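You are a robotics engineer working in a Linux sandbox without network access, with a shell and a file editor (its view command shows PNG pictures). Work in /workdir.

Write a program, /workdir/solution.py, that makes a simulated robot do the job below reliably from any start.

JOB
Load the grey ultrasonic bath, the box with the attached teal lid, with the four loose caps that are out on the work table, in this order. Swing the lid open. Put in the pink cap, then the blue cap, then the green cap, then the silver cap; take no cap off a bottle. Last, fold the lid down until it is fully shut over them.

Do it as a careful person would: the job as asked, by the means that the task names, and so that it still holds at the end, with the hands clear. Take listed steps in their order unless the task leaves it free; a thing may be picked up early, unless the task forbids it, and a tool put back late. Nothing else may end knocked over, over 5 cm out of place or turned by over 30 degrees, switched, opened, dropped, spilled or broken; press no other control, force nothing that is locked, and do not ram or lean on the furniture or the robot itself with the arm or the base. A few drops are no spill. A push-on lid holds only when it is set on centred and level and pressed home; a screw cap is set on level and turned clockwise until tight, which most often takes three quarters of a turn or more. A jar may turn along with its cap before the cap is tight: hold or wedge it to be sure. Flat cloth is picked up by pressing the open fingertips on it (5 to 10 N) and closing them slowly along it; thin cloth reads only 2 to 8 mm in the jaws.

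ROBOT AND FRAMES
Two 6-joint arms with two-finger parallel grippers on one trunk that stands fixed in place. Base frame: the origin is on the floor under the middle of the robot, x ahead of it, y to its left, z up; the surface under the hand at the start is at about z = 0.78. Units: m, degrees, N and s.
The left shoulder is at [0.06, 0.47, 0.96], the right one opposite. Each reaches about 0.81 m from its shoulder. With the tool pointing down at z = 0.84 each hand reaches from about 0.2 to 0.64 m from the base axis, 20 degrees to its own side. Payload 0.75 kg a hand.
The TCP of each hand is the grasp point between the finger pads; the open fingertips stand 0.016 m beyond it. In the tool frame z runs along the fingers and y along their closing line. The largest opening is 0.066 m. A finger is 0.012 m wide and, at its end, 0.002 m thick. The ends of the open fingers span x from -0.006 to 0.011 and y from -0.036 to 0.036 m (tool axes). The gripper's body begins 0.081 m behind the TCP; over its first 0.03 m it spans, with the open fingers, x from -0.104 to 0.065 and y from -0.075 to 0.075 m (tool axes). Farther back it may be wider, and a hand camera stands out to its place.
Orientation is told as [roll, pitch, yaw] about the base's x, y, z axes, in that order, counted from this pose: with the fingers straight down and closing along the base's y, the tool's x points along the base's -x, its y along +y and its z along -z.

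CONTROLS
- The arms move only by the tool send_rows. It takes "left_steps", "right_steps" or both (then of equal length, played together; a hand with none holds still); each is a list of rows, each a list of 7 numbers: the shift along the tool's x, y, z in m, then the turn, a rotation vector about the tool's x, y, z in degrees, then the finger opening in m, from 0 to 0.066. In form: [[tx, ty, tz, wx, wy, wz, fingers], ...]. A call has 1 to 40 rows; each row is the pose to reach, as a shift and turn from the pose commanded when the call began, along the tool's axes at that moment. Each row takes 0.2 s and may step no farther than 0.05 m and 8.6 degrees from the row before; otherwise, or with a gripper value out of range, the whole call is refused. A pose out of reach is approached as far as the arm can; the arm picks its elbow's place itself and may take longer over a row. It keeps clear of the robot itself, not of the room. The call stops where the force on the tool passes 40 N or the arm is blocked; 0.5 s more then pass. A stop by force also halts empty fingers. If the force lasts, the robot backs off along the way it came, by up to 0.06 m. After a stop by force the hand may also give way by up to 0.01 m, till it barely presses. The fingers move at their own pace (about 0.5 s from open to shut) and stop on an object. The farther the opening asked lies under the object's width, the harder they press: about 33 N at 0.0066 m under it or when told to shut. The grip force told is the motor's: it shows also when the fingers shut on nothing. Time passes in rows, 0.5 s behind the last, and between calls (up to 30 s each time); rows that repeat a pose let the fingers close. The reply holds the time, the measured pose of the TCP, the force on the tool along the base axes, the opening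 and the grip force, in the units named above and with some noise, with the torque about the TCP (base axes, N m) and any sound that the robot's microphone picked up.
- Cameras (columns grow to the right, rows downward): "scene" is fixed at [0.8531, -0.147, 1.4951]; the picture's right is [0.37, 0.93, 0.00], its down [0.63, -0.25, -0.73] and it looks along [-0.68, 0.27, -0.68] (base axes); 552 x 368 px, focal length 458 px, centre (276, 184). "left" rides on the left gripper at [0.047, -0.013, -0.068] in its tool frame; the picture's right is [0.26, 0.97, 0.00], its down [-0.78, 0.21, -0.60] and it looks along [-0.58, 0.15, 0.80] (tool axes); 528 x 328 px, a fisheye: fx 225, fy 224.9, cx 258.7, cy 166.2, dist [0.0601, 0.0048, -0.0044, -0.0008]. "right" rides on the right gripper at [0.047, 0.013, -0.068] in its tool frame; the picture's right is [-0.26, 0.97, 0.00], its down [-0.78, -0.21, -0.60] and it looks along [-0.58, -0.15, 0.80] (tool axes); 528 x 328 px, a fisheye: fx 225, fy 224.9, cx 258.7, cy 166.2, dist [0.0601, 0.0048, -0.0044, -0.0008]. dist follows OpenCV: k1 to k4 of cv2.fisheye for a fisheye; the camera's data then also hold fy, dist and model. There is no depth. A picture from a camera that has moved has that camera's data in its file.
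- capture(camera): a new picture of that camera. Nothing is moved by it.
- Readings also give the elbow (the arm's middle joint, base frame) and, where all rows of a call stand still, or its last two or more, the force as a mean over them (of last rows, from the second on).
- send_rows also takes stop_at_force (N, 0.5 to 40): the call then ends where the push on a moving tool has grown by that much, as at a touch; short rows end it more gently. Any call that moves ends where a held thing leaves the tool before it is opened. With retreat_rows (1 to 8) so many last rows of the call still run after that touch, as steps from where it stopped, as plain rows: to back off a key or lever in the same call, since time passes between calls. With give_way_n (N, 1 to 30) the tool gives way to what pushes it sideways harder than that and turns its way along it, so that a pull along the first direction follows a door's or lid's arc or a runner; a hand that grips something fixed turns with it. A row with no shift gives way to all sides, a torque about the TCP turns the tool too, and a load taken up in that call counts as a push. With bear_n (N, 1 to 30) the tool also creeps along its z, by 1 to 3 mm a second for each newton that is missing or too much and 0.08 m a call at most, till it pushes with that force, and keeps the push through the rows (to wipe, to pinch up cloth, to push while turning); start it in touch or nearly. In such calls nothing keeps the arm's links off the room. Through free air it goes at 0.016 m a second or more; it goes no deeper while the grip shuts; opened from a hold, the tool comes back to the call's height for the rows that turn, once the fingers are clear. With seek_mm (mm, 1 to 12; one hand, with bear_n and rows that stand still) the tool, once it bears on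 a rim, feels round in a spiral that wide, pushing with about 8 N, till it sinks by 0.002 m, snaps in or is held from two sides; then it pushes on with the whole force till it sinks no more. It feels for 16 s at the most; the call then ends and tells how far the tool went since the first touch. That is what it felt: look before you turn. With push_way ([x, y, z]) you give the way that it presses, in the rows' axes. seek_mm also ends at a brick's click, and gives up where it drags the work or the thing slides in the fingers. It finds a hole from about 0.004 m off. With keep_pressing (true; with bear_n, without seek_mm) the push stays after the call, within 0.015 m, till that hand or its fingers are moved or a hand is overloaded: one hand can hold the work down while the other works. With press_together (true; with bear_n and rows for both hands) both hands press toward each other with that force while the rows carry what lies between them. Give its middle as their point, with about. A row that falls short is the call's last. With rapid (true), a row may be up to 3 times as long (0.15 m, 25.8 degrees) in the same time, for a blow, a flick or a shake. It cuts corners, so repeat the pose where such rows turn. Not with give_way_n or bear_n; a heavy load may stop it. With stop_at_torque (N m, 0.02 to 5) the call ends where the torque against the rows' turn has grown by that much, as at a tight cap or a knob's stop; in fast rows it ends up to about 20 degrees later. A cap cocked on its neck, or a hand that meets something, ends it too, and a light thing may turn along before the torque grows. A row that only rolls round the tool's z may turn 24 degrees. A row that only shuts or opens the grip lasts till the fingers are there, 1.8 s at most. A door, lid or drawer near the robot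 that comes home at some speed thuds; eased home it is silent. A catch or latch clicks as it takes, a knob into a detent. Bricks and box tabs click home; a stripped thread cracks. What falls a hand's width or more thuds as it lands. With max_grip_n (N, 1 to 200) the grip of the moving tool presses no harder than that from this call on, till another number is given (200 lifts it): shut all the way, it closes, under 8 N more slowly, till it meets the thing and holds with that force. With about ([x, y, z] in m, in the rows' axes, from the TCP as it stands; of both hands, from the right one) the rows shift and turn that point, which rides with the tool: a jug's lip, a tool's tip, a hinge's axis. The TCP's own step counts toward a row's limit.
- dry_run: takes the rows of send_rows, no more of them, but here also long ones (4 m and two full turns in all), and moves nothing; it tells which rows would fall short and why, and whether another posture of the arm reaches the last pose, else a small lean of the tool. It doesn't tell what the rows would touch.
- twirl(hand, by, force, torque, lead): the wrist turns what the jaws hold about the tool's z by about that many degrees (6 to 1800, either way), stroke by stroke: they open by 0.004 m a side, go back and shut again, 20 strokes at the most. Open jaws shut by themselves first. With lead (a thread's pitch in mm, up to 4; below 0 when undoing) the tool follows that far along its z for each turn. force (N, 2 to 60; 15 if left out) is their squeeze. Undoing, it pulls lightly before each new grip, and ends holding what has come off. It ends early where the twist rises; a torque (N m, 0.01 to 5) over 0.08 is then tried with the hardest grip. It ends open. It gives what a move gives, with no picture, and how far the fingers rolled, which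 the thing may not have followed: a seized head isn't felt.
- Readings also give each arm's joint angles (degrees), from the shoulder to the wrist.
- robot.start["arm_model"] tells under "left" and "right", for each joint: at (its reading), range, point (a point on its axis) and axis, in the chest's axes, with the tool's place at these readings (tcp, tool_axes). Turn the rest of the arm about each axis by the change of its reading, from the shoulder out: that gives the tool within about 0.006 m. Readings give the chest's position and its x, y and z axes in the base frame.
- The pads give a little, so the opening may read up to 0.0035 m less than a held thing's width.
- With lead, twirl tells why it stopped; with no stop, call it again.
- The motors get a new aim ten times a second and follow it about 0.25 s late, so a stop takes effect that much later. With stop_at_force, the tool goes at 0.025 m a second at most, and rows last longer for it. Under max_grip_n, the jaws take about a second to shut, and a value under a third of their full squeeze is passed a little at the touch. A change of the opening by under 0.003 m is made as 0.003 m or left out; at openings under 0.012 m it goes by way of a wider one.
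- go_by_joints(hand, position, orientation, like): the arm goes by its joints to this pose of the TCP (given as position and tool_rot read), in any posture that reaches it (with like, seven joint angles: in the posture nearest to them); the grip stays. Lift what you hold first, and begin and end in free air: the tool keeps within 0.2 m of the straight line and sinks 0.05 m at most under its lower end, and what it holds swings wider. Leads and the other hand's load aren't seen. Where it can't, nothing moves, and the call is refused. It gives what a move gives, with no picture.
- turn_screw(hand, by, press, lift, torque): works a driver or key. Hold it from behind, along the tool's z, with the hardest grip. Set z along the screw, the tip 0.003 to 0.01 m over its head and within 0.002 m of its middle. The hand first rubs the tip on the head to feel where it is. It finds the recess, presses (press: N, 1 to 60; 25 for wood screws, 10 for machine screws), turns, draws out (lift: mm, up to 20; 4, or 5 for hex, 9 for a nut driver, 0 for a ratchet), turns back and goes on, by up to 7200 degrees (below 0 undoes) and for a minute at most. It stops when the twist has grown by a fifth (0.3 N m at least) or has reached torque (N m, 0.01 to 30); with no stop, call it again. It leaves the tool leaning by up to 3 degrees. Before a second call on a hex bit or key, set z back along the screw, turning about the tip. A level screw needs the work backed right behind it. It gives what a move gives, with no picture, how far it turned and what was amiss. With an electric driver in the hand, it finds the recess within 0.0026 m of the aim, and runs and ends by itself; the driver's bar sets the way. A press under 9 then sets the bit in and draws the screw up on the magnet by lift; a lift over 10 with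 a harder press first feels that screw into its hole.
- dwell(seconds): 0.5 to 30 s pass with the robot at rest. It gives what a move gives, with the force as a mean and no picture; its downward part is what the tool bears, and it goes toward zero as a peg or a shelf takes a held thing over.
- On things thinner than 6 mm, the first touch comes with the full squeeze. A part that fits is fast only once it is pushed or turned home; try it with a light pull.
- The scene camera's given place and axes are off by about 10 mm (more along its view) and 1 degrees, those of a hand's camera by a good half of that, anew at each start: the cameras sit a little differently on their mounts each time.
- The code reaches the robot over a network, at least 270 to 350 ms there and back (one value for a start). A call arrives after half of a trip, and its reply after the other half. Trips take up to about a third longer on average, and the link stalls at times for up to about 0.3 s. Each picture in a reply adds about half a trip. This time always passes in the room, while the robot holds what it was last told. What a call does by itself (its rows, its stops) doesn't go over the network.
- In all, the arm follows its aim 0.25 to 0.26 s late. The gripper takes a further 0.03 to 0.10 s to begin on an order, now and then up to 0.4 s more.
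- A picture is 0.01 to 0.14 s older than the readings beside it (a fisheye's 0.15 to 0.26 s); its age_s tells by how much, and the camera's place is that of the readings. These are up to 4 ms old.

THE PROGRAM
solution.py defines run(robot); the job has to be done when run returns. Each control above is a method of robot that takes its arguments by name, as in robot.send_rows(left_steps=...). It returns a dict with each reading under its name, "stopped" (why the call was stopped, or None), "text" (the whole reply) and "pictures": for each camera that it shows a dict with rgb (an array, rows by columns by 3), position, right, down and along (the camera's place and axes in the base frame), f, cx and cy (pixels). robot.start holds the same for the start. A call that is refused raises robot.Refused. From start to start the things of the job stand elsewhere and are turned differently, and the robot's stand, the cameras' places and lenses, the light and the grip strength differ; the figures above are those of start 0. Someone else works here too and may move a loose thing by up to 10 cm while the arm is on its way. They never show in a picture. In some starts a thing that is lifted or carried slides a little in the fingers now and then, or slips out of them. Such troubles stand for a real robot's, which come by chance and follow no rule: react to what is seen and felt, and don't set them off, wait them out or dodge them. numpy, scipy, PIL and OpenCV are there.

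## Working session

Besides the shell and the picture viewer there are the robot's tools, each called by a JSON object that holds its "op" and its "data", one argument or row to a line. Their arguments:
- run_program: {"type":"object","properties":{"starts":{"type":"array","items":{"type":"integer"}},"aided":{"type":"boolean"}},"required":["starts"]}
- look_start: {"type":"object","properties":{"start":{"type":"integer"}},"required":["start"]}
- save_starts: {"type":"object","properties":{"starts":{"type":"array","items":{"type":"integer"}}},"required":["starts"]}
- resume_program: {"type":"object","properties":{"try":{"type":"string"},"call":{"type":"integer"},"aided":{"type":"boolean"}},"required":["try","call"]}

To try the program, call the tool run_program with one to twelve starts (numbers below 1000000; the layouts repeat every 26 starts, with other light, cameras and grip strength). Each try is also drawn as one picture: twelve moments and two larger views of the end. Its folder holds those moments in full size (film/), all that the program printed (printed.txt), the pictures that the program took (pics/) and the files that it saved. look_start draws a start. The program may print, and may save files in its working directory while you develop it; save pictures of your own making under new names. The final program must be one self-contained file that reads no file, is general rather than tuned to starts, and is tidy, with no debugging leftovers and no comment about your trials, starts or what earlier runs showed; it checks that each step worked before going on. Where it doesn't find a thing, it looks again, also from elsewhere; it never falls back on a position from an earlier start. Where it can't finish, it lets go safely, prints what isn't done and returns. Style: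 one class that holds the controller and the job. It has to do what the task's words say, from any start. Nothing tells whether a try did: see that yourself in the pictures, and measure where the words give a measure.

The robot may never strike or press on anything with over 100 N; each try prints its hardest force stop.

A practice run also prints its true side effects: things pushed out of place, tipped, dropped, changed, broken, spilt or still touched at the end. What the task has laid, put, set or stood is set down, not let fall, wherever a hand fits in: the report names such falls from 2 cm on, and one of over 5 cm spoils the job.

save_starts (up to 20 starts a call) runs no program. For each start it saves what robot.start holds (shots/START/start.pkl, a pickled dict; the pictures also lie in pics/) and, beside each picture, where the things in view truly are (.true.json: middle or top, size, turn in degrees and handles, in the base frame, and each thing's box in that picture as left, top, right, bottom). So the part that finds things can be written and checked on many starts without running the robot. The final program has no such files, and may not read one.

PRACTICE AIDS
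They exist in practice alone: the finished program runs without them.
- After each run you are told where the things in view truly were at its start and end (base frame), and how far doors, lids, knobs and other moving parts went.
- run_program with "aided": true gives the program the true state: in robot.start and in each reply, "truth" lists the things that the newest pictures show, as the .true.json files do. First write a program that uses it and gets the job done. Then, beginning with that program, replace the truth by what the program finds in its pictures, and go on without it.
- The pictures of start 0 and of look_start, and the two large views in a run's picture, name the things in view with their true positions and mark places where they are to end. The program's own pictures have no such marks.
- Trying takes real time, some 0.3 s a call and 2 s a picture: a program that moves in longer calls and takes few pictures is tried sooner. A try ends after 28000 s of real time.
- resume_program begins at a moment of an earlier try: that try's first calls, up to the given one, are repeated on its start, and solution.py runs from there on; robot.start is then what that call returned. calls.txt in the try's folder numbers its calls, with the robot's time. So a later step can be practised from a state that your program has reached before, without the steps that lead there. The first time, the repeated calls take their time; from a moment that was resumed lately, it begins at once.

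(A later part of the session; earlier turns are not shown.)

```bash
cd /workdir && ls && wc -l core.py && sed -n 1,420p core.py
```

```text
__pycache__
common.py
core.py
dev.py
errmodel.py
etest.py
fingers.py
fitpose.py
kin.py
mont.py
old
pics
poses.pkl
ptest.py
ptest2.py
runs
shots
show.py
solution.py
start0
v
vis.py
vtest.py
1302 core.py
"""Load the four loose caps into the ultrasonic bath, then shut its lid.

The joint readings and the camera mounts are several millimetres and degrees off, so a Kalman
filter estimates these errors together with the places of the bath, its lid and the caps, from
outlines in the pictures. Every move is searched against a model of the hand and of the things
round it, and is sent with the friction of the joints made up for.
Lengths are in metres and angles in radians.
"""
from types import SimpleNamespace

import cv2
import numpy as np
from scipy.ndimage import distance_transform_edt, map_coordinates
from scipy.spatial.transform import Rotation

DEG = np.pi / 180
X, Y, Z = 0, 1, 2

# The robot.
HANDS = ("left", "right")
SIDE = {"left": 1, "right": -1}
OTHER = {"left": "right", "right": "left"}
SHOULDER = {hand: np.array([0.06, 0.47 * SIDE[hand], 0.96]) for hand in HANDS}
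PARKING = {hand: np.array([0.28, 0.42 * SIDE[hand], 1.1]) for hand in HANDS}
UPPER_ARM, CRANK, FOREARM, WRIST = np.hypot(0.3, 0.06), np.arctan2(0.06, 0.3), 0.3, 0.1997
LOWEST = np.array([-100, -60, 28, -145, 14, -158]) * DEG
HIGHEST = np.array([100, 65, 140, 145, 108, 158]) * DEG
SAG = np.array([0.02, 1.36, 0.18, 0.07, 0.16, 0.0]) * DEG
FRICTION = np.array([0.16, 0.96, 0.41, 0.25, 0.25, 0.27]) * DEG
DOWN = np.diag([-1.0, 1.0, -1.0])
WIDE_OPEN = 0.066
PAD_X = 0.004
# Sections of a finger: z, lowest and highest x, inner and outer y beyond half the opening.
FINGER = np.array([[-0.073, -0.020, 0.020, 0.006, 0.026],
                   [-0.048, -0.028, 0.028, 0.006, 0.026],
                   [-0.033, -0.018, 0.023, 0.004, 0.022],
                   [-0.012, -0.0105, 0.0165, 0.002, 0.0138],
                   [0.016, -0.001, 0.009, 0.0, 0.001]])
# Boxes round the fingertips, the fingers and the body of a hand: centre and half size.
HAND_BOXES = (((0, 0, -0.002), (0.017, 0.022, 0.018)), ((0, 0, -0.045), (0.028, 0.036, 0.03)),
              ((-0.022, 0, -0.16), (0.092, 0.078, 0.09)))
# The outline of a fingertip as the hand's camera sees it.
FINGERTIP = np.array([[0.01459, 0.01377, -0.012], [0.00923, 0.00023, 0.016],
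                      [-0.00092, 0.0, 0.016], [-0.01046, 0.00251, -0.012]])

# The work. The bath's frame has x along the hinge and y toward it; the lid's lies in the hinge.
TABLE, TANK_FLOOR, RIM = 0.78, 0.835, 0.901
WORK_AREA = np.array([[0.23, -0.42], [0.67, 0.42]])
GRID_STEP = 0.003
TABLE_GRID = np.stack(np.meshgrid(*(np.arange(*ends, GRID_STEP) for ends in WORK_AREA.T),
                                  [TABLE + 0.005]), -1)[:, :, 0]
BODY_HALF = np.array([0.088, 0.056])
TANK_HALF, TANK_CORNER = np.array([0.074, 0.042]), 0.012
HINGE = np.array([0.0, 0.060, RIM])
LID_CENTRE, LID_HALF = np.array([0.0, -0.0615, 0.0015]), np.array([0.088, 0.056, 0.0015])
BAR, BAR_HALF, BAR_RADIUS = np.array([0.0, -0.080, 0.029]), 0.028, 0.004
CAP_SIZE = {"pink": (0.0105, 0.0135), "blue": (0.0105, 0.0135),
            "green": (0.0105, 0.0135), "silver": (0.0085, 0.014)}

LID_OPEN, LID_OPEN_ENOUGH, LID_STAYS, LID_SHUT = 97 * DEG, 88 * DEG, 68 * DEG, 2 * DEG
LID_GAP, LID_FORCE, CAP_FORCE = 0.024, 8, 14
LID_GRIP, CAP_GRIP = np.array([PAD_X, 0, 0.004]), np.array([PAD_X, 0, 0.008])
# Where the lid can be pinched: the place, how far along the hinge from it, and the tool's rolls.
LID_HOLDS = {"bar": (BAR, 0.012, (-80 * DEG, 50 * DEG)),
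             "edge": (np.array([0, -0.107, 0.0015]), 0.078, (-98 * DEG, -82 * DEG))}
HANDOVER_ANGLES, HANDOVER_COST, RELAY_COST = (30 * DEG, 45 * DEG), 7, 10
# A move that costs this much breaks a joint's limit or touches something.
UNSAFE = 100

# The filter's state.
BATH, LID, BATH_AND_LID = slice(0, 3), 3, slice(0, 4)
OFFSETS = {"left": slice(4, 10), "right": slice(10, 16)}
MOUNT = {"left": slice(16, 22), "right": slice(22, 28), "scene": slice(28, 34)}
PLAY = slice(34, 40)
CAP = {name: slice(40 + 3 * i, 43 + 3 * i) for i, name in enumerate(CAP_SIZE)}
BATH_DOUBT = np.array([0.08, 0.08, 2.0])
OFFSET_DOUBT = np.array([1.3, 1.3, 1.3, 2.3, 2.3, 2.3]) * DEG
PLAY_DOUBT = np.array([0.08, 0.08, 0.1, 0.25, 0.25, 0.25]) * DEG
HAND_MOUNT_DOUBT = np.repeat([0.0055, 0.5 * DEG], 3)
SCENE_MOUNT_DOUBT = np.repeat([0.010, 1.0 * DEG], 3)
CAP_DOUBT = np.array([0.02, 0.02, 0.3])


# ---------------------------------------------------------------------------- geometry

def norm(v):
    return np.linalg.norm(v, axis=-1)


def unit(v):
    return v / (norm(v)[..., None] + 1e-12)


def dot(a, b):
    return (a * b).sum(-1)


def vector(*parts):
    return np.stack(np.broadcast_arrays(*parts), -1)


def apply(R, v):
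    return (R @ np.asarray(v)[..., None])[..., 0]


def back(R):
    return np.swapaxes(R, -1, -2)


def turn(axis, angle):
    """Rotation matrices about one of the axes."""
    i, j = (axis + 1) % 3, (axis + 2) % 3
    R = np.zeros(np.shape(angle) + (3, 3))
    R[..., axis, axis] = 1
    R[..., i, i] = R[..., j, j] = np.cos(angle)
    R[..., j, i] = np.sin(angle)
    R[..., i, j] = -np.sin(angle)
    return R


def aimed(heading, lean, side):
    """Tool orientation: down, turned to a heading, leant about its closing line and across it."""
    return turn(Z, heading) @ turn(X, side) @ turn(Y, lean) @ DOWN


def forward(hand, q):
    """Position and orientation of the tool, and the elbow's place, at these joint angles."""
    swivel = turn(Z, q[..., 0])
    elbow = SHOULDER[hand] + UPPER_ARM * (swivel @ turn(Y, q[..., 1] + CRANK))[..., Z]
    forearm = swivel @ turn(Y, q[..., 1] + q[..., 2])
    R = forearm @ turn(Z, q[..., 3]) @ turn(Y, q[..., 4]) @ turn(Z, q[..., 5])
    return elbow + FOREARM * forearm[..., Z] + WRIST * R[..., Z], R, elbow


def inverse(hand, p, R):
    """Joint angles for a pose of the tool; out of reach, the elbow's falls below its range."""
    w = p - WRIST * R[..., Z] - SHOULDER[hand]
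    swivel = np.arctan2(w[..., Y], w[..., X])
    c = (dot(w, w) - UPPER_ARM ** 2 - FOREARM ** 2) / (2 * UPPER_ARM * FOREARM)
    bend = np.arccos(np.clip(c, -1, 1)) - np.maximum(c - 1, 0)
    lift = (np.arctan2(norm(w[..., :2]), w[..., Z])
            - np.arctan2(FOREARM * np.sin(bend), UPPER_ARM + FOREARM * np.cos(bend)))
    M = back(turn(Z, swivel) @ turn(Y, lift + bend)) @ R
    return vector(swivel, lift - CRANK, bend + CRANK, np.arctan2(M[..., 1, 2], M[..., 0, 2]),
                  np.arccos(np.clip(M[..., 2, 2], -1, 1)), np.arctan2(M[..., 2, 1], -M[..., 2, 0]))


def subdivide(hand, path, shift, swing):
    """The joint path in steps that shift and swing the tool by no more than about this much."""
    p, R, _ = forward(hand, path)
    swings = np.maximum(Rotation.from_matrix(back(R[:-1]) @ R[1:]).magnitude(),
                        np.abs(np.diff(path, axis=0)).max(1))
    counts = np.maximum(norm(np.diff(p, axis=0)) / shift, swings / swing).astype(int) + 1
    return np.vstack([path[:1]] + [np.linspace(a, b, n + 1)[1:]
                                   for a, b, n in zip(path, path[1:], counts)])


def hand_spheres(hand, gap):
    """Centres in the tool's frame and radii of spheres that cover the hand and its wrist."""
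    z = np.linspace(FINGER[0, 0], FINGER[-1, 0], 11)
    low, high, inner, outer = (np.interp(z, FINGER[:, 0], column) for column in FINGER.T[1:])
    edges = [(low, inner), (high, inner), (low, outer), (high, outer), ((low + high) / 2, outer)]
    fingers = [vector(x, sign * (y + gap / 2), z, 0.0) for x, y in edges for sign in (1, -1)]
    rail = [(x, y, -0.087, 0.016) for x in (-0.008, 0.008) for y in np.linspace(-0.064, 0.064, 7)]
    housing = [(x, y, z, 0.02) for x, z in ((-0.1, -0.11), (-0.08, -0.122)) for y in (-0.01, 0.01)]
    rest = [(-0.05, 0, -0.12, 0.02), (-0.015, 0, -0.11, 0.033), (0.028, 0, -0.095, 0.016),
            (0.052, -0.015 * SIDE[hand], -0.082, 0.016),
            (0, 0, -0.14, 0.035), (0, 0, -0.17, 0.035), (0, 0, -0.2, 0.035)]
    spheres = np.vstack(fingers + rail + housing + rest)
    return spheres[:, :3], spheres[:, 3]


def box_distance(points, centre, half):
    """Signed distance from a box; the points' coordinates come as a list of arrays."""
    beyond = [np.abs(p - float(c)) - float(h) for p, c, h in zip(points, centre, half)]
    outside = np.sqrt(sum(np.maximum(d, 0) ** 2 for d in beyond))
    return outside + np.minimum(np.maximum.reduce(beyond), 0)


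def lid_pose(state):
    """The lid's frame for states that begin with the bath's x, y, heading and the lid's angle."""
    bath = turn(Z, state[..., 2])
    origin = vector(state[..., 0], state[..., 1], 0.0) + bath @ HINGE
    return origin, bath @ turn(X, -state[..., LID])


def evolve(rng, cost, population, spread, rounds=8, brood=300, bounds=(-np.inf, np.inf)):
    """Random search: mutate the best of a population by ever less. Gives them and their costs."""
    costs = cost(population)
    for k in range(rounds):
        best = np.argsort(costs)[:max(4, brood // 10)]
        parents = population[rng.choice(best, brood)]
        sizes = 0.04 ** (k / rounds) * rng.uniform(0.2, 1.0, (brood, 1))
        young = np.clip(parents + sizes * spread * rng.normal(size=parents.shape), *bounds)
        population, costs = np.vstack([population[best], young]), np.r_[costs[best], cost(young)]
    return population[costs.argmin()], costs.min()


# ---------------------------------------------------------------------------- pictures

def project(lens, Q):
    """Pixels of points given in the camera's frame."""
    focal = np.array([lens["f"], lens.get("fy", lens["f"])])
    centre = np.array([lens["cx"], lens["cy"]]) - 0.5
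    if lens.get("model") != "fisheye":
        return centre + focal * Q[..., :2] / np.maximum(Q[..., 2:], 1e-3)
    angle = np.minimum(np.arctan2(norm(Q[..., :2]), Q[..., Z]), 1.6)
    bent = angle * np.polyval([*lens["dist"][::-1], 1], angle ** 2)
    return centre + focal * unit(Q[..., :2]) * bent[..., None]


def pick(image, pixels):
    """The image's values at the nearest pixels."""
    height, width = image.shape[:2]
    at = np.clip(pixels + 0.5, 0, [width - 1, height - 1]).astype(int)
    return image[at[..., 1], at[..., 0]]


def log_colours(smooth):
    """Green over red, blue over green and brightness, as logarithms."""
    red, green, blue = np.moveaxis(np.log(smooth + 6), -1, 0)
    return vector(green - red, blue - green, green)


def valid_pixels(lens):
    """Where the picture shows the room: off its border, and inside a fisheye's circle."""
    height, width = lens["rgb"].shape[:2]
    valid = np.zeros((height, width), bool)
    valid[2:-2, 2:-2] = True
    if lens.get("model") == "fisheye":
        rows, columns = np.indices(valid.shape)
        valid &= np.hypot(columns - lens["cx"], rows - lens["cy"]) < 0.475 * width
    return valid


def classify(colours, valid):
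    """For each part, an image: 1 where it has the part's colour, -1 where not, 0 if unsure."""
    a, b, light = np.moveaxis(colours, -1, 0)
    masks = {"lid": (a > 0.14) & (np.abs(b) < 0.35 * a) & (b < 0.08),
             "pink": (a < -0.2) & (b > -0.02 * a) & (b < -0.5 * a) & (light > -1.5),
             "blue": (a > 0.18) & (b > 0.2 * a) & (b < 0.8 * a) & (light > -1.2),
             "green": (b < -0.18) & (a > -0.15 * b) & (a < -0.9 * b) & (light > -1.2),
             "silver": (np.hypot(a, b) < 0.12) & (light > -1.0),
             "fingers": light < -0.6}
    other = np.where(light > -0.7, -1, 0)
    square = np.ones((3, 3), np.uint8)
    return {part: np.where(cv2.morphologyEx(mask.astype(np.uint8), cv2.MORPH_OPEN, square), 1, other)
            * valid for part, mask in masks.items()}


def edge_directions(smooth):
    """Doubled-angle direction of the edge at each pixel, fading to nothing in the grain."""
    gx, gy = (cv2.Sobel(smooth, cv2.CV_32F, *order) / 8 for order in ((1, 0), (0, 1)))
    tensor = vector(dot(gx, gx) - dot(gy, gy), 2 * dot(gx, gy), dot(gx, gx) + dot(gy, gy))
    tensor = cv2.GaussianBlur(tensor, (0, 0), 0.7)
    grain = 3 * np.percentile(tensor[..., 2][smooth[..., 1] > 40], 30) + 2
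    return tensor[..., :2] / (tensor[..., 2:] + grain)


def find_edges(view, part, pixels, normals, reach):
    """How far along each normal the part's edge lies, and where one was found."""
    steps = np.arange(-reach - 0.75, reach + 0.8, 0.25)
    line = pixels[:, None] + steps[:, None] * normals[:, None]
    profile = vector(*(map_coordinates(plane, [line[..., 1], line[..., 0]], order=1, mode="nearest")
                       for plane in np.moveaxis(view.smooth, -1, 0)))
    contrast = norm(profile[:, 6:] - profile[:, :-6])
    steps, line = steps[3:-3], line[:, 3:-3]
    inside, outside = (pick(view.kinds[part], line + k * normals[:, None]) for k in (-2.5, 3))
    fits = (inside == 1) & ((outside != 0) if part == "silver" else (outside == -1))
    peak = (contrast * fits * np.exp(-0.5 * (steps / reach) ** 2)).argmax(1)[:, None]
    top = np.take_along_axis(contrast, peak, 1)
    weights = np.maximum(contrast - 0.7 * top, 0) * (np.abs(steps - steps[peak]) < 1.6) + 1e-9
    found = np.take_along_axis(fits, peak, 1) & (top > 3) & (np.abs(steps[peak]) < reach - 0.2)
    return weights @ steps / weights.sum(1), found[:, 0]


def lid_outline(eye):
    """Points on the lid's silhouette as seen from eye, and outward directions; in its frame."""
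    eye = eye - LID_CENTRE
    points, outward = [], []
    for axis, count in ((X, 14), (Y, 22)):
        for sign in (1, -1):
            edge = np.zeros((count, 3))
            edge[:, axis] = sign * LID_HALF[axis]
            edge[:, 1 - axis] = np.linspace(-1, 1, count) * (LID_HALF[1 - axis] - 0.005)
            edge[:, Z] = LID_HALF[Z] * np.sign(eye[Z]) * np.sign(LID_HALF[axis] - sign * eye[axis])
            across = unit(np.cross(np.eye(3)[1 - axis], edge - eye))
            points.append(edge + LID_CENTRE)
            outward.append(across * np.sign(dot(across, edge))[:, None])
    return np.vstack(points), np.vstack(outward)


def fingers_outline(eye, gap):
    """Points on the fingertips' silhouettes, and outward directions; in the tool's frame."""
    points, outward = [], []
    for sign in (1, -1):
        corners = (FINGERTIP + [0, gap / 2, 0]) * [1, sign, 1]
        for a, b, count in zip(corners, corners[1:], (12, 3, 12)):
            edge = np.linspace(a, b, count + 2)[1:-1]
            across = unit(np.cross(b - a, edge - eye))
            points.append(edge)
            outward.append(across * np.sign(dot(across, edge - corners.mean(0)))[:, None])
    return np.vstack(points), np.vstack(outward)


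def cap_outline(eye, radius, half):
    """Points on a cap's silhouette, and outward directions; in its frame, z being its axis."""
    sight = unit(-eye)[..., None, :]
    sideways = unit(np.cross([0.0, 0.0, 1.0], sight))
    arc = np.linspace(35, 145, 8) * DEG
    angles = np.r_[arc, -arc, np.repeat([0, np.pi], 4)][:, None]
    outward = np.cos(angles) * sideways + np.sin(angles) * np.cross(sight, sideways)
    ends = np.sign(outward[..., Z] - radius * sight[..., Z] / norm(eye)[..., None])
    ends[..., 16:] = np.tile(np.linspace(-0.7, 0.7, 4), 2)
    return radius * unit(outward * [1, 1, 0]) + vector(0, 0, half * ends), outward


class BathLoader:
    """The estimate of the scene, the controller of both arms and the job."""

    def __init__(self, robot):
        self.robot = robot
        self.reading = robot.start
        self.rng = np.random.default_rng(0)
        doubts = np.r_[BATH_DOUBT, 0.3 * DEG, OFFSET_DOUBT, OFFSET_DOUBT, HAND_MOUNT_DOUBT,
                       HAND_MOUNT_DOUBT, SCENE_MOUNT_DOUBT, PLAY_DOUBT, np.tile(CAP_DOUBT, 4)]
        self.state = np.zeros(len(doubts))
        self.state[:2] = WORK_AREA.mean(0)
        self.covariance = np.diag(doubts ** 2)
        self.bath_known = False
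        self.caps = {name: SimpleNamespace(known=False, lying=False, floor=TABLE)
                     for name in CAP_SIZE}
        self.white = {}
        self.mounts = {}
        self.gap = {hand: WIDE_OPEN for hand in HANDS}
        self.command = {}
        self.lag = {hand: np.array([SAG - FRICTION, SAG + FRICTION]) for hand in HANDS}
        self.adrift = set(HANDS)
        self.stance = dict.fromkeys(HANDS)
        self.held = None
        self.cord = np.zeros(TABLE_GRID.shape[:2], bool)
        self.cord_distance = np.ones(self.cord.shape)

    # ------------------------------------------------------------------------ seeing

    def tool_reading(self, hand):
        rotation = Rotation.from_euler("xyz", self.reading[f"{hand}_tool_rot"], degrees=True)
        return np.array(self.reading[f"{hand}_position"]), rotation.as_matrix() @ DOWN

    def forget(self, where, doubt):
        """Make a part of the state this uncertain, and independent of the rest."""
        self.covariance[where, :] = self.covariance[:, where] = 0
        self.covariance[where, where] = np.diag(np.square(doubt))

    def prepare(self, camera, lens):
        """A picture with its camera's place (on the hand, for a hand's camera) and its colours."""
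        p = np.array(lens["position"])
        R = Rotation.from_matrix(np.c_[lens["right"], lens["down"], lens["along"]]).as_matrix()
        view = SimpleNamespace(camera=camera, lens=lens, p=p, R=R, valid=valid_pixels(lens))
        if camera in HANDS:
            tool, axes = self.tool_reading(camera)
            view.p, view.R = axes.T @ (p - tool), axes.T @ R
            view.joints = inverse(camera, tool, axes)
            view.gap = self.reading[f"{camera}_finger_gap"]
            self.mounts[camera] = view.p
        self.state[PLAY] = 0
        self.forget(PLAY, PLAY_DOUBT)
        view.smooth = cv2.GaussianBlur(lens["rgb"].astype(np.float32), (0, 0), 0.8)
        colours = log_colours(view.smooth)
        if camera not in self.white:
            self.white[camera] = self.table_colour(view, colours)
        view.kinds = classify(colours - self.white[camera], view.valid)
        view.edges = edge_directions(view.smooth)
        view.plain = cv2.erode((view.kinds["silver"] == 1).astype(np.uint8), np.ones((5, 5), np.uint8)) > 0
        return view

    def table_colour(self, view, colours):
        """How the grey table looks to this camera."""
        spots = vector(*np.meshgrid(np.arange(0.3, 0.6, 0.01), np.arange(-0.4, 0.4, 0.01)), TABLE)
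        pixels = self.pixels(view, spots)
        seen = pick(colours, pixels)[pick(view.valid, pixels)]
        if len(seen) < 50:
            seen = colours[view.valid]
        seen = seen[norm(seen[:, :2]) <= max(0.2, np.percentile(norm(seen[:, :2]), 20))]
        return np.median(seen[seen[:, 2] > np.percentile(seen[:, 2], 75) - 0.4], 0)

    def camera_pose(self, view, state):
        error = state[..., MOUNT[view.camera]]
        p = view.p + error[..., :3]
        R = turn(X, error[..., 3]) @ turn(Y, error[..., 4]) @ turn(Z, error[..., 5]) @ view.R
        if view.camera in HANDS:
            tool, axes = self.part_pose("fingers", state, view)
            return tool + apply(axes, p), axes @ R
        return p, R

    def part_pose(self, part, state, view=None):
        """The frame of the lid, of the fingers in a view, or of a cap."""
        if part == "lid":
            return lid_pose(state)
        if part == "fingers":
            joints = view.joints + state[..., OFFSETS[view.camera]] + state[..., PLAY]
            return forward(view.camera, joints)[:2]
        return self.cap_pose(part, state[..., CAP[part]], self.caps[part])

    @staticmethod
    def cap_pose(name, place, rest):
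        radius, half = CAP_SIZE[name]
        height = rest.floor + (radius if rest.lying else half)
        return (vector(place[..., X], place[..., Y], height),
                turn(Z, place[..., 2]) @ turn(Y, rest.lying * np.pi / 2))

    def pixels(self, view, points):
        p, R = self.camera_pose(view, self.state)
        return project(view.lens, (points - p) @ R)

    def part_pixels(self, view, part, state, points):
        """Pixels of points on a part, for one state or for many."""
        p, R = self.camera_pose(view, state)
        origin, axes = self.part_pose(part, state, view)
        shift = apply(back(R), origin - p)[..., None, :]
```

```bash
cd /workdir && sed -n 420,860p core.py
```

```text
        shift = apply(back(R), origin - p)[..., None, :]
        return project(view.lens, points @ (back(axes) @ R) + shift)

    def outline(self, view, part, state):
        origin, axes = self.part_pose(part, state, view)
        eye = axes.T @ (self.camera_pose(view, state)[0] - origin)
        if part == "lid":
            return lid_outline(eye)
        if part == "fingers":
            return fingers_outline(eye, view.gap)
        return cap_outline(eye, *CAP_SIZE[part])

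    def match(self, view, part, tries=1500):
        """Among the states that the filter allows, the one whose outline suits the picture best."""
        root = np.linalg.cholesky(self.covariance)
        if part == "lid":
            angles = np.linspace(0, 2 * np.pi, 32, endpoint=False)
            ring = vector(np.cos(angles), np.sin(angles), 0.0)
            ring /= np.abs(ring).max(1, keepdims=True)
            layers = [(LID_CENTRE + ring * (LID_HALF - depth), LID_CENTRE + ring * (LID_HALF + depth))
                      for depth in (0.004, 0.012, 0.03)]
        else:
            points, outward = self.outline(view, part, self.state)
            layers = [(points - depth * outward, points + depth * outward) for depth in (0.001, 0.002)]
        inner, outer = (np.vstack(side) for side in zip(*layers))

        def cost(draws):
            states = self.state + draws @ root.T
            inside, outside = (pick(view.kinds[part], self.part_pixels(view, part, states, points))
                               for points in (inner, outer))
            misses = 0.5 * (inside == -1) + 0.5 * (outside == 1) - (inside == 1) * (outside == -1)
            return misses.mean(1) + 0.001 * dot(draws, draws)

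        draws = self.rng.normal(size=(tries, len(self.state))) * self.rng.uniform(0, 1.5, (tries, 1))
        return self.state + root @ evolve(self.rng, cost, draws, 0.5, rounds=9)[0]

    def fuse(self, view, part, state, reaches, least, surprise):
        """Fit a part's outline to the picture's edges, beginning at this state. The filter takes
        the fit if at least that share of the outline is met and it isn't too surprising."""
        prior = np.linalg.inv(self.covariance)
        nudges = np.vstack([np.zeros(len(state)), 1e-6 * np.eye(len(state))])
        for reach in reaches:
            points, outward = self.outline(view, part, state)
            pixels = self.part_pixels(view, part, state, points)
            normals = unit(self.part_pixels(view, part, state, points + 1e-4 * outward) - pixels)
            offsets, found = find_edges(view, part, pixels, normals, reach)
            if found.sum() < 6:
                return False
            edges = (pixels + offsets[:, None] * normals)[found]
            for _ in range(3):
                errors = dot(self.part_pixels(view, part, state + nudges, points[found]) - edges,
                             normals[found])
                slopes = (errors[1:] - errors[0]) / 1e-6
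                weights = 1 / (1 + (3 * errors[0] / reach) ** 2)
                information = prior + (slopes * weights) @ slopes.T
                pull = prior @ (self.state - state) - slopes @ (weights * errors[0])
                state = state + np.linalg.solve(information, pull)
        met = (np.abs(errors[0]) < 1.2).sum() / len(points)
        change = state - self.state
        self.note = (part, round(float(met), 2), round(float(change @ prior @ change), 1))
        if met < least or change @ prior @ change > surprise:
            return False
        if part == "lid" and self.lid_misfit(view, state) > 0.12:
            return False
        covariance = np.linalg.inv(information)
        self.state, self.covariance = state, (covariance + covariance.T) / 2
        return True

    def lid_misfit(self, view, state):
        """The share of the lid's face where the picture clearly shows something else."""
        grid = vector(*np.meshgrid(np.linspace(-0.9, 0.9, 12), np.linspace(-0.9, 0.9, 8)), 0.0)
        face = LID_CENTRE + LID_HALF * grid.reshape(-1, 3)
        origin, axes = lid_pose(state)
        face = face[self.in_sight(self.camera_pose(view, state)[0], origin + face @ axes.T, state, False)]
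        return (pick(view.kinds["lid"], self.part_pixels(view, "lid", state, face)) == -1).sum() / 96

    def see_lid(self, view):
        """Update the bath and its lid from a view; if they aren't where they were, search anew."""
        reaches = (8, 5, 3, 2)
        if self.bath_known:
            if self.fuse(view, "lid", self.match(view, "lid"), reaches, 0.2, 50):
                return True
            if self.lid_misfit(view, self.state) < 0.25:
                return False
        before = self.covariance.copy()
        if self.bath_known:
            self.forget(BATH_AND_LID, [0.05, 0.05, 20 * DEG, 20 * DEG])
        state = self.match(view, "lid", 6000)
        if not self.bath_known:
            state = self.face_handle(view, state)
        if self.fuse(view, "lid", state, reaches, 0.45, 50):
            self.bath_known = True
            return True
        self.covariance = before
        return False

    def face_handle(self, view, state):
        """The shut lid looks alike after half a turn: take the heading where its dark bar is."""
        states = np.array([state, state])
        states[:, 2] = (state[2] + np.array([0, np.pi]) + np.pi) % (2 * np.pi) - np.pi
        bar = BAR + vector(np.linspace(-0.8, 0.8, 9) * BAR_HALF, 0, 0)
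        darkest = cv2.erode(view.smooth[..., 1], np.ones((7, 7), np.uint8))
        return states[pick(darkest, self.part_pixels(view, "lid", states, bar)).mean(1).argmin()]

    def in_sight(self, eye, points, state=None, with_lid=True):
        """Whether the lines from the eye to the points pass the bath's walls and its lid."""
        state = self.state if state is None else state
        origin, bath = vector(state[X], state[Y], 0.0), turn(Z, state[2])
        a, b = np.broadcast_arrays((eye - origin) @ bath, (points - origin) @ bath)
        with np.errstate(divide="ignore", invalid="ignore"):
            corner = np.r_[BODY_HALF + 0.002, RIM - 0.002]
            low, high = (-corner - a) / (b - a), (corner + [0, 0.012, 0] - a) / (b - a)
            enter, leave = np.minimum(low, high).max(-1), np.maximum(low, high).min(-1)
            clear = (enter > leave) | (enter > 1) | (leave < 0)
            at_rim = a + (b - a) * high[..., 2:]
            clear |= ((np.abs(at_rim[..., :2]) < TANK_HALF) & (np.abs(b[..., :2]) < TANK_HALF)).all(-1)
            if with_lid:
                a, b = ((v - HINGE) @ turn(X, -state[LID]) - LID_CENTRE for v in (a, b))
                crossing = a + (b - a) * a[..., 2:] / (a - b)[..., 2:]
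                clear &= (a[..., Z] * b[..., Z] > 0) | (np.abs(crossing) > LID_HALF).any(-1)
        return clear

    def spot_cap(self, view, name, rest, area):
        """The place in an area where a cap that rests like this suits the picture best; its score."""
        eye, axes = self.camera_pose(view, self.state)
        kind = view.kinds[name]

        def cost(places):
            centre, R = self.cap_pose(name, places, rest)
            points, outward = cap_outline(apply(back(R), eye - centre), *CAP_SIZE[name])
            rim, beyond, core = (project(view.lens, (centre[:, None] + local @ back(R) - eye) @ axes)
                                 for local in (points, points + 0.004 * outward, 0.55 * points))
            nx, ny = np.moveaxis(unit(beyond - rim), -1, 0)
            edge = dot(pick(view.edges, rim), vector(nx * nx - ny * ny, 2 * nx * ny))
            filled = (pick(kind, core) == 1).mean(1)
            if name == "silver":
                plain = (pick(view.plain, rim) & pick(view.plain, beyond))
                return -np.where(plain, edge, 0.1).mean(1) * np.minimum(1.15 * filled, 1) ** 2
            return -(0.8 * edge.mean(1) + 0.2) * filled + 0.3 * (pick(kind, beyond) == 1).mean(1)

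        count = int(np.prod(area[1] - area[0]) / 0.0012 ** 2)
        places = self.rng.uniform([*area[0], 0], [*area[1], np.pi], (count, 3))
        centres = self.cap_pose(name, places, rest)[0]
        pixels = self.pixels(view, centres)
        keep = pick(kind, pixels) == 1
        places, centres, pixels = places[keep], centres[keep], pixels[keep]
        keep = self.in_sight(eye, centres) & ((self.from_bath(centres) == 0) == (rest.floor == TANK_FLOOR))
        if not keep.any():
            return None, 0.0
        size = view.lens["f"] * CAP_SIZE[name][1] / np.median(norm(centres - eye))
        edges = view.edges * (view.plain if name == "silver" else kind == 1)[..., None]
        curved = (cv2.GaussianBlur(norm(edges), (0, 0), size)
                  - norm(cv2.GaussianBlur(edges, (0, 0), size)))
        places = places[keep][np.argsort(-pick(curved, pixels[keep]))[:15000]]
        place, worst = evolve(self.rng, cost, places, np.array([0.002, 0.002, 0.4]), 5, 150)
        return place, -worst

    def from_bath(self, points):
        """The distance of points from the bath's footprint; zero over it."""
        local = (points[..., :2] - self.state[:2]) @ turn(Z, self.state[2])[:2, :2]
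        return norm(np.maximum(np.abs(local) - BODY_HALF, 0))

    def see_cap(self, view, name):
        """Update a cap from a view: near its place if that is known, else wherever it may be."""
        cap, where = self.caps[name], CAP[name]
        if cap.known:
            areas = {cap.floor: self.state[where][:2] + [[-0.025], [0.025]]}
        else:
            areas = {TABLE: WORK_AREA}
            if self.state[LID] > 60 * DEG:
                areas[TANK_FLOOR] = self.state[:2] + [[-0.08], [0.08]]
        options = []
        for floor, area in areas.items():
            for lying in (False, True):
                rest = SimpleNamespace(known=True, lying=lying, floor=floor)
                place, score = self.spot_cap(view, name, rest, area)
                if place is not None:
                    change = place - self.state[where]
                    familiar = (rest == cap and norm(change[:2]) < 0.004
                                and not (lying and abs(np.sin(change[2])) > 0.25))
                    score -= 0.07 * lying
                    options.append((score + 0.1 * familiar, score, place, rest))
        _, score, place, rest = max(options, key=lambda option: option[0], default=(0, 0, None, None))
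        self.score = score
        if score < (0.68 if name == "silver" and not cap.known else 0.5):
            return False
        state = self.state.copy()
        place[2] -= np.pi * np.round((place[2] - state[where][2]) / np.pi)
        state[where] = place if rest.lying else [*place[:2], state[where][2]]
        self.caps[name] = rest
        if cap == rest:
            self.covariance[where, where] += np.diag([0.0004, 0.0004, 0.05]) ** 2
            if self.fuse(view, name, state, (3, 2), 0.4, 14):
                return True
        self.state = state
        self.forget(where, CAP_DOUBT)
        self.fuse(view, name, state, (3, 2), 0.4, 14)
        return True

    def trace_cord(self, view):
        """Note where thin dark things, such as the bath's cord, lie on the table."""
        green = view.smooth[..., 1]
        around = cv2.morphologyEx(green, cv2.MORPH_CLOSE, np.ones((17, 17), np.uint8))
        pixels = self.pixels(view, TABLE_GRID)
        shown = pick(view.valid & (around > 50), pixels)
        shown &= self.in_sight(self.camera_pose(view, self.state)[0], TABLE_GRID)
        self.cord[shown] = pick(green < 0.4 * around, pixels)[shown]
        self.cord_distance = distance_transform_edt(~self.cord, GRID_STEP)

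    def from_cord(self, points):
        return pick(self.cord_distance, (points[..., :2] - WORK_AREA[0]) / GRID_STEP)

    def cap_centre(self, name):
        return self.part_pose(name, self.state)[0]

    def capture(self, camera):
        return self.prepare(camera, self.robot.capture(camera=camera)["pictures"][camera])

    def look(self, camera, sought=()):
        """Take a picture and update the bath, the caps of known place and the sought ones."""
        view = self.capture(camera)
        seen = {"lid"} if self.see_lid(view) else set()
        for name, cap in self.caps.items():
            if self.bath_known and (cap.known or name in sought) and self.see_cap(view, name):
                seen.add(name)
        self.trace_cord(view)
        return seen

    # ------------------------------------------------------------------------ planning

    def clearances(self, hand, q, gap, lid, skip):
        """The arm's least distance from each thing in the room, for poses q and lid angles."""
        p, R, elbow = forward(hand, q)
        centres, radii = hand_spheres(hand, gap)
        if self.held or "load" in skip:
            centres, radii = np.vstack([centres, CAP_GRIP]), np.r_[radii, 0.0125]
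        wrist = (p - WRIST * R[..., Z])[..., None, :]
        forearm = wrist + np.linspace(0.15, 0.9, 5)[:, None] * (elbow[..., None, :] - wrist)
        points = np.concatenate([p[..., None, :] + centres @ back(R), forearm], -2)
        radii = np.r_[radii, np.full(5, 0.035)].astype(np.float32)
        tips = (norm(points - p[..., None, :]).reshape(-1, len(radii))[0] < 0.06).astype(np.float32)
        room = list(np.moveaxis(points, -1, 0).astype(np.float32))
        local = (points - vector(*self.state[:2], 0.0)) @ turn(Z, self.state[2])
        x, y, z = bath = list(np.moveaxis(local, -1, 0).astype(np.float32))
        lid = lid[..., None].astype(np.float32)
        dy, dz = y - float(HINGE[Y]), z - RIM
        on_lid = [x, dy * np.cos(lid) - dz * np.sin(lid), dy * np.sin(lid) + dz * np.cos(lid)]

        tank = box_distance([x, y], (0, 0), TANK_HALF - TANK_CORNER) - TANK_CORNER
        body = box_distance(bath, (0, 0.001, 0), (*(BODY_HALF + 0.001), RIM))
        post = [np.abs(x)] + on_lid[1:]
        things = {
            "table": z - TABLE + tips * ("floor" in skip),
            "clutter": box_distance(room, (1.17, 0, 0), (0.5, 1, 1.015)),
            "robot": box_distance(room, (0, 0, 0), (0.2, 1, 0.9)),
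            "walls": np.maximum(body, -tank),
            "button": box_distance(bath, (0.042, -0.06, 0.836), (0.012, 0.008, 0.012)),
            "hinges": box_distance(bath, HINGE + [0, 0.002, -0.004], (0.062, 0.008, 0.01)),
            "lid": box_distance(on_lid, LID_CENTRE, LID_HALF),
            "posts": box_distance(post, (BAR_HALF, BAR[Y], 0.017), (BAR_RADIUS, BAR_RADIUS, 0.012)),
            "bar": box_distance(on_lid, BAR, (BAR_HALF, BAR_RADIUS, BAR_RADIUS)) + tips * ("bar" in skip)}
        for name, cap in self.caps.items():
            if cap.known and name not in skip:
                cx, cy, cz = self.cap_centre(name).tolist()
                radius, half = CAP_SIZE[name]
                across = np.hypot(room[X] - cx, room[Y] - cy)
                size = (half, radius) if cap.lying else (radius, half)
                things[name] = box_distance([across, z], (0, cz), size) + 0.006 * (cap.floor > TABLE)
        if self.stance[OTHER[hand]] is not None:
            tool, axes, _ = forward(OTHER[hand], self.stance[OTHER[hand]])
            things["other hand"] = np.minimum.reduce([
                box_distance(np.moveaxis(((points - tool) @ axes).astype(np.float32), -1, 0), *box)
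                for box in HAND_BOXES])
        return np.stack([(distance - radii).min(-1) for distance in things.values()], -1)

    def move_cost(self, hand, q, gap, lid=None, skip=(), wanted=0.014):
        """How near the joints' limits and the things about each of these joint paths comes."""
        lid = np.broadcast_to(self.state[LID] if lid is None else lid, q.shape[:2])
        read = q - self.state[OFFSETS[hand]]
        excess = np.maximum(LOWEST - read, read - HIGHEST).max(1)
        jumps = (np.abs(np.diff(q, axis=1)) > 60 * DEG).any((1, 2))
        cost = (np.maximum(excess / (5 * DEG) + 1.5, 0) ** 2).sum(1)
        cost += UNSAFE * ((excess > 0).any(1) + jumps)
        near = np.nonzero((excess < 3 * DEG).all(1))[0]
        cost += 10 * UNSAFE
        for some in np.array_split(near, len(near) // 100 + 1):
            if len(some):
                free = self.clearances(hand, q[some], gap, lid[some], skip).min(1)
                cost[some] += ((np.maximum(wanted - free, 0) * 3.5 / wanted) ** 2).sum(1)
                cost[some] += UNSAFE * ((free < 0.002).any(1) - 10)
        return cost

    def search(self, hand, shape, ranges, gap, skip=(), wanted=0.014, tries=2500):
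        """The best move of a kind. shape turns rows of parameters into the tool's positions and
        orientations along the move, the lid's angles with them and a cost of its own."""
        low, high = np.array(ranges, float).T

        def cost(rows):
            p, R, lid, extra = shape(rows)
            return self.move_cost(hand, inverse(hand, p, R), gap, lid, skip, wanted) + extra

        move = SimpleNamespace(hand=hand, shape=shape, weigh=cost, bounds=(low, high), gap=gap)
        self.improve(move, self.rng.uniform(low, high, (tries, len(low))), 0.25, 12)
        return move

    def improve(self, move, population, spread, rounds):
        low, high = move.bounds
        move.choice, move.cost = evolve(self.rng, move.weigh, population, spread * (high - low),
                                        rounds, 160, move.bounds)
        p, R = move.shape(move.choice[None])[:2]
        move.path = inverse(move.hand, p[0], R[0])

    def refresh(self, move):
        """Fit a move to the newest estimate; whether it is still safe."""
        self.improve(move, move.choice[None], 0.0, 0)
        if move.cost >= UNSAFE:
            self.improve(move, move.choice[None], 0.03, 4)
        return move.cost < UNSAFE

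    def plan_view(self, hand, targets, distance, wish=None):
        """A pose whose camera looks at these points from about so far, above the fingertips."""
        sight = np.array([-np.sin(18 * DEG), 0, np.cos(18 * DEG)])
        now = self.true_joints(hand)

        def shape(rows):
            R = aimed(*rows.T[:3])
            eye = targets.mean(0) - rows[:, 3:] * (R @ sight)
            p = eye - R @ self.mounts[hand]
            q = inverse(hand, p, R)
            extra = 30 * (1 - self.in_sight(eye[:, None], targets).mean(1))
            extra += ((rows[:, 3] - distance) / 0.03) ** 2 + (0.7 * norm(q - now) if wish is None
                                                              else wish(q, eye))
            return p[:, None], R[:, None], None, extra

        ranges = [(-np.pi, np.pi), (-60 * DEG, 60 * DEG), (-55 * DEG, 55 * DEG),
                  (distance - 0.04, distance + 0.1)]
        return self.search(hand, shape, ranges, WIDE_OPEN, wanted=0.06)

    def plan_leg(self, hand, hold, end):
        """Pinch the lid by its bar or its edge, swing it to an angle and back away from it.
        The tool may roll round the bar and lean about its closing line on the way."""
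        point, reach, rolls = LID_HOLDS[hold]
        along = np.r_[0, 0, np.linspace(0, 1, 9), 1, 1]
        backing = np.r_[0.055, 0.025, np.zeros(9), 0.025, 0.055][:, None]

        def shape(rows):
            flip, slide, roll, last_roll, lean, last_lean = rows.T[:, :, None]
            lid = self.state[LID] + along * (end - self.state[LID])
            origin, axes = lid_pose(vector(*self.state[BATH], lid))
            R = (axes @ turn(X, -roll - along * (last_roll - roll))
                 @ turn(Y, lean + along * (last_lean - lean)) @ turn(Z, np.pi * flip.round()) @ DOWN)
            p = origin + apply(axes, point + vector(slide, 0, 0)) - R @ LID_GRIP - backing * R[..., Z]
            extra = (last_roll - roll) ** 2 + ((last_lean - lean) / (25 * DEG)) ** 2
            if hold == "bar":
                extra += (slide / reach) ** 2 + (lean ** 2 + last_lean ** 2) / (35 * DEG) ** 2
            else:
                extra += ((np.abs(slide) - reach) / 0.025) ** 2 + (lean ** 2 + last_lean ** 2) / 2
            return p, R, lid, extra[:, 0]

        ranges = [(0, 1), (-reach, reach), rolls, rolls] + 2 * [(-90 * DEG, 90 * DEG)]
        move = self.search(hand, shape, ranges, LID_GAP, (hold,), tries=6000)
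        move.hold, move.end = hold, end
        return move

    def plan_swing(self, end):
        """The legs that bring the lid to an angle: one hand's, or, where the raised bar is out of
        reach, a leg at the bar and one at the edge, with a handover between them."""
        start = self.state[LID]
        holds = list(LID_HOLDS) if min(start, end) > LID_STAYS else ["bar"]
        options = [[self.plan_leg(hand, hold, end)] for hand in HANDS for hold in holds]
        if min(legs[0].cost for legs in options) > HANDOVER_COST and abs(end - start) > 70 * DEG:
            first, second = ("bar", "edge") if end > start else ("edge", "bar")
            for middle in HANDOVER_ANGLES:
                for hand in HANDS:
                    leg = self.plan_leg(hand, first, middle)
                    self.state[LID], self.stance[hand] = middle, leg.path[-3]
                    options.append([leg, self.plan_leg(OTHER[hand], second, end)])
                    self.state[LID], self.stance[hand] = start, None
        costs = [sum(leg.cost for leg in legs) if len(legs) == 1
                 else max(leg.cost for leg in legs) + HANDOVER_COST for legs in options]
        self.note = [([(l.hand, l.hold, round(l.end / DEG), round(l.cost, 1), l.choice[1].round(3), (l.choice[2:] / DEG).round()) for l in legs]) for legs, c in zip(options, costs) if c < 60]
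        if min(costs) >= UNSAFE:
            raise RuntimeError("no safe way to swing the lid")
        return options[np.argmin(costs)]

    def plan_pick(self, hand, name, best_lean=0.0):
        """Come down on a cap, if possible with the lean at which it is to be set down."""
        backing = np.array([0.07, 0.045, 0.02, 0.0])[:, None]
        gap = 2 * CAP_SIZE[name][0] + 0.018

        def shape(rows):
            heading, lean, side, upward = rows.T
            centre, axes = self.part_pose(name, self.state)
            if self.caps[name].lying:
                along = self.state[CAP[name]][2]
                heading = along + np.pi * ((heading - along) / np.pi).round()
            R = aimed(heading, lean, side)
            grip = centre + [0, 0, 0.001 if self.caps[name].lying else 0.0055]
            away = unit(vector(0, 0, upward) - (1 - upward[:, None]) * R[..., Z])
            p = (grip - R @ CAP_GRIP)[:, None] + backing * away[:, None]
            extra = (side / (5 * DEG)) ** 2 + (lean / (45 * DEG)) ** 2 + upward ** 2
            for across in (-0.45 * gap, 0.45 * gap):
                extra += 3 * np.exp(-(self.from_cord(grip + across * R[..., Y]) / 0.008) ** 2)
            if not self.caps[name].lying:
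                extra += ((lean - best_lean) / (15 * DEG)) ** 2
            return p, R[:, None], None, extra

        ranges = [(-np.pi, np.pi), (-55 * DEG, 55 * DEG), (-15 * DEG, 15 * DEG), (0, 1)]
        return self.search(hand, shape, ranges, gap, (name, "floor"))

    def plan_put(self, hand, name, hold=None, taker=None):
        """Set a cap down in the tank, or on the table for a taker. hold is its centre and axis in
        the tool; without it, the cap is taken to be upright in the fingers however they lean."""
        floor = TABLE if taker else TANK_FLOOR
        radius, half = CAP_SIZE[name]
        rising = np.array([0.105, 0.08, 0.06, 0.04, 0.02, 0.0])[:, None]
        others = [self.cap_centre(other) for other, cap in self.caps.items()
                  if cap.known and cap.floor == floor and other != name]

        def shape(rows):
            x, y, height, heading, lean, side, upward = rows.T
            R = aimed(heading, lean, side)
            if hold is None:
                offset, upright = R @ CAP_GRIP - [0, 0, 0.0055], np.cos(side)
            else:
                offset, upright = R @ hold[0], np.minimum(np.abs((R @ hold[1])[:, Z]), 1)
            centre = vector(x, y, floor + height + half * upright + radius * np.sqrt(1 - upright ** 2))
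            extra = (height / 0.005) ** 2
            if not self.caps[name].lying:
                extra += np.minimum(np.arccos(upright) / (12 * DEG), 4) ** 2
            if floor == TANK_FLOOR:
                extra += 2 * np.exp(-(x / 0.022) ** 2) + 1.5 * np.exp(-(y / 0.012) ** 2)
                centre = centre @ turn(Z, self.state[2]).T + vector(*self.state[:2], 0.0)
            else:
                stretch = norm((centre - SHOULDER[taker])[:, :2])
                extra += (np.maximum(stretch - 0.54, 0) / 0.02) ** 2
                extra += 20 * np.exp(-(self.from_cord(centre) / 0.025) ** 2)
                extra += 20 * np.exp(-(self.from_bath(centre) / 0.04) ** 2)
            for other in others:
                apart = norm((centre - other)[:, :2])
                extra += 4 * np.exp(-(apart / (0.03 if floor == TANK_FLOOR else 0.06)) ** 2)
```

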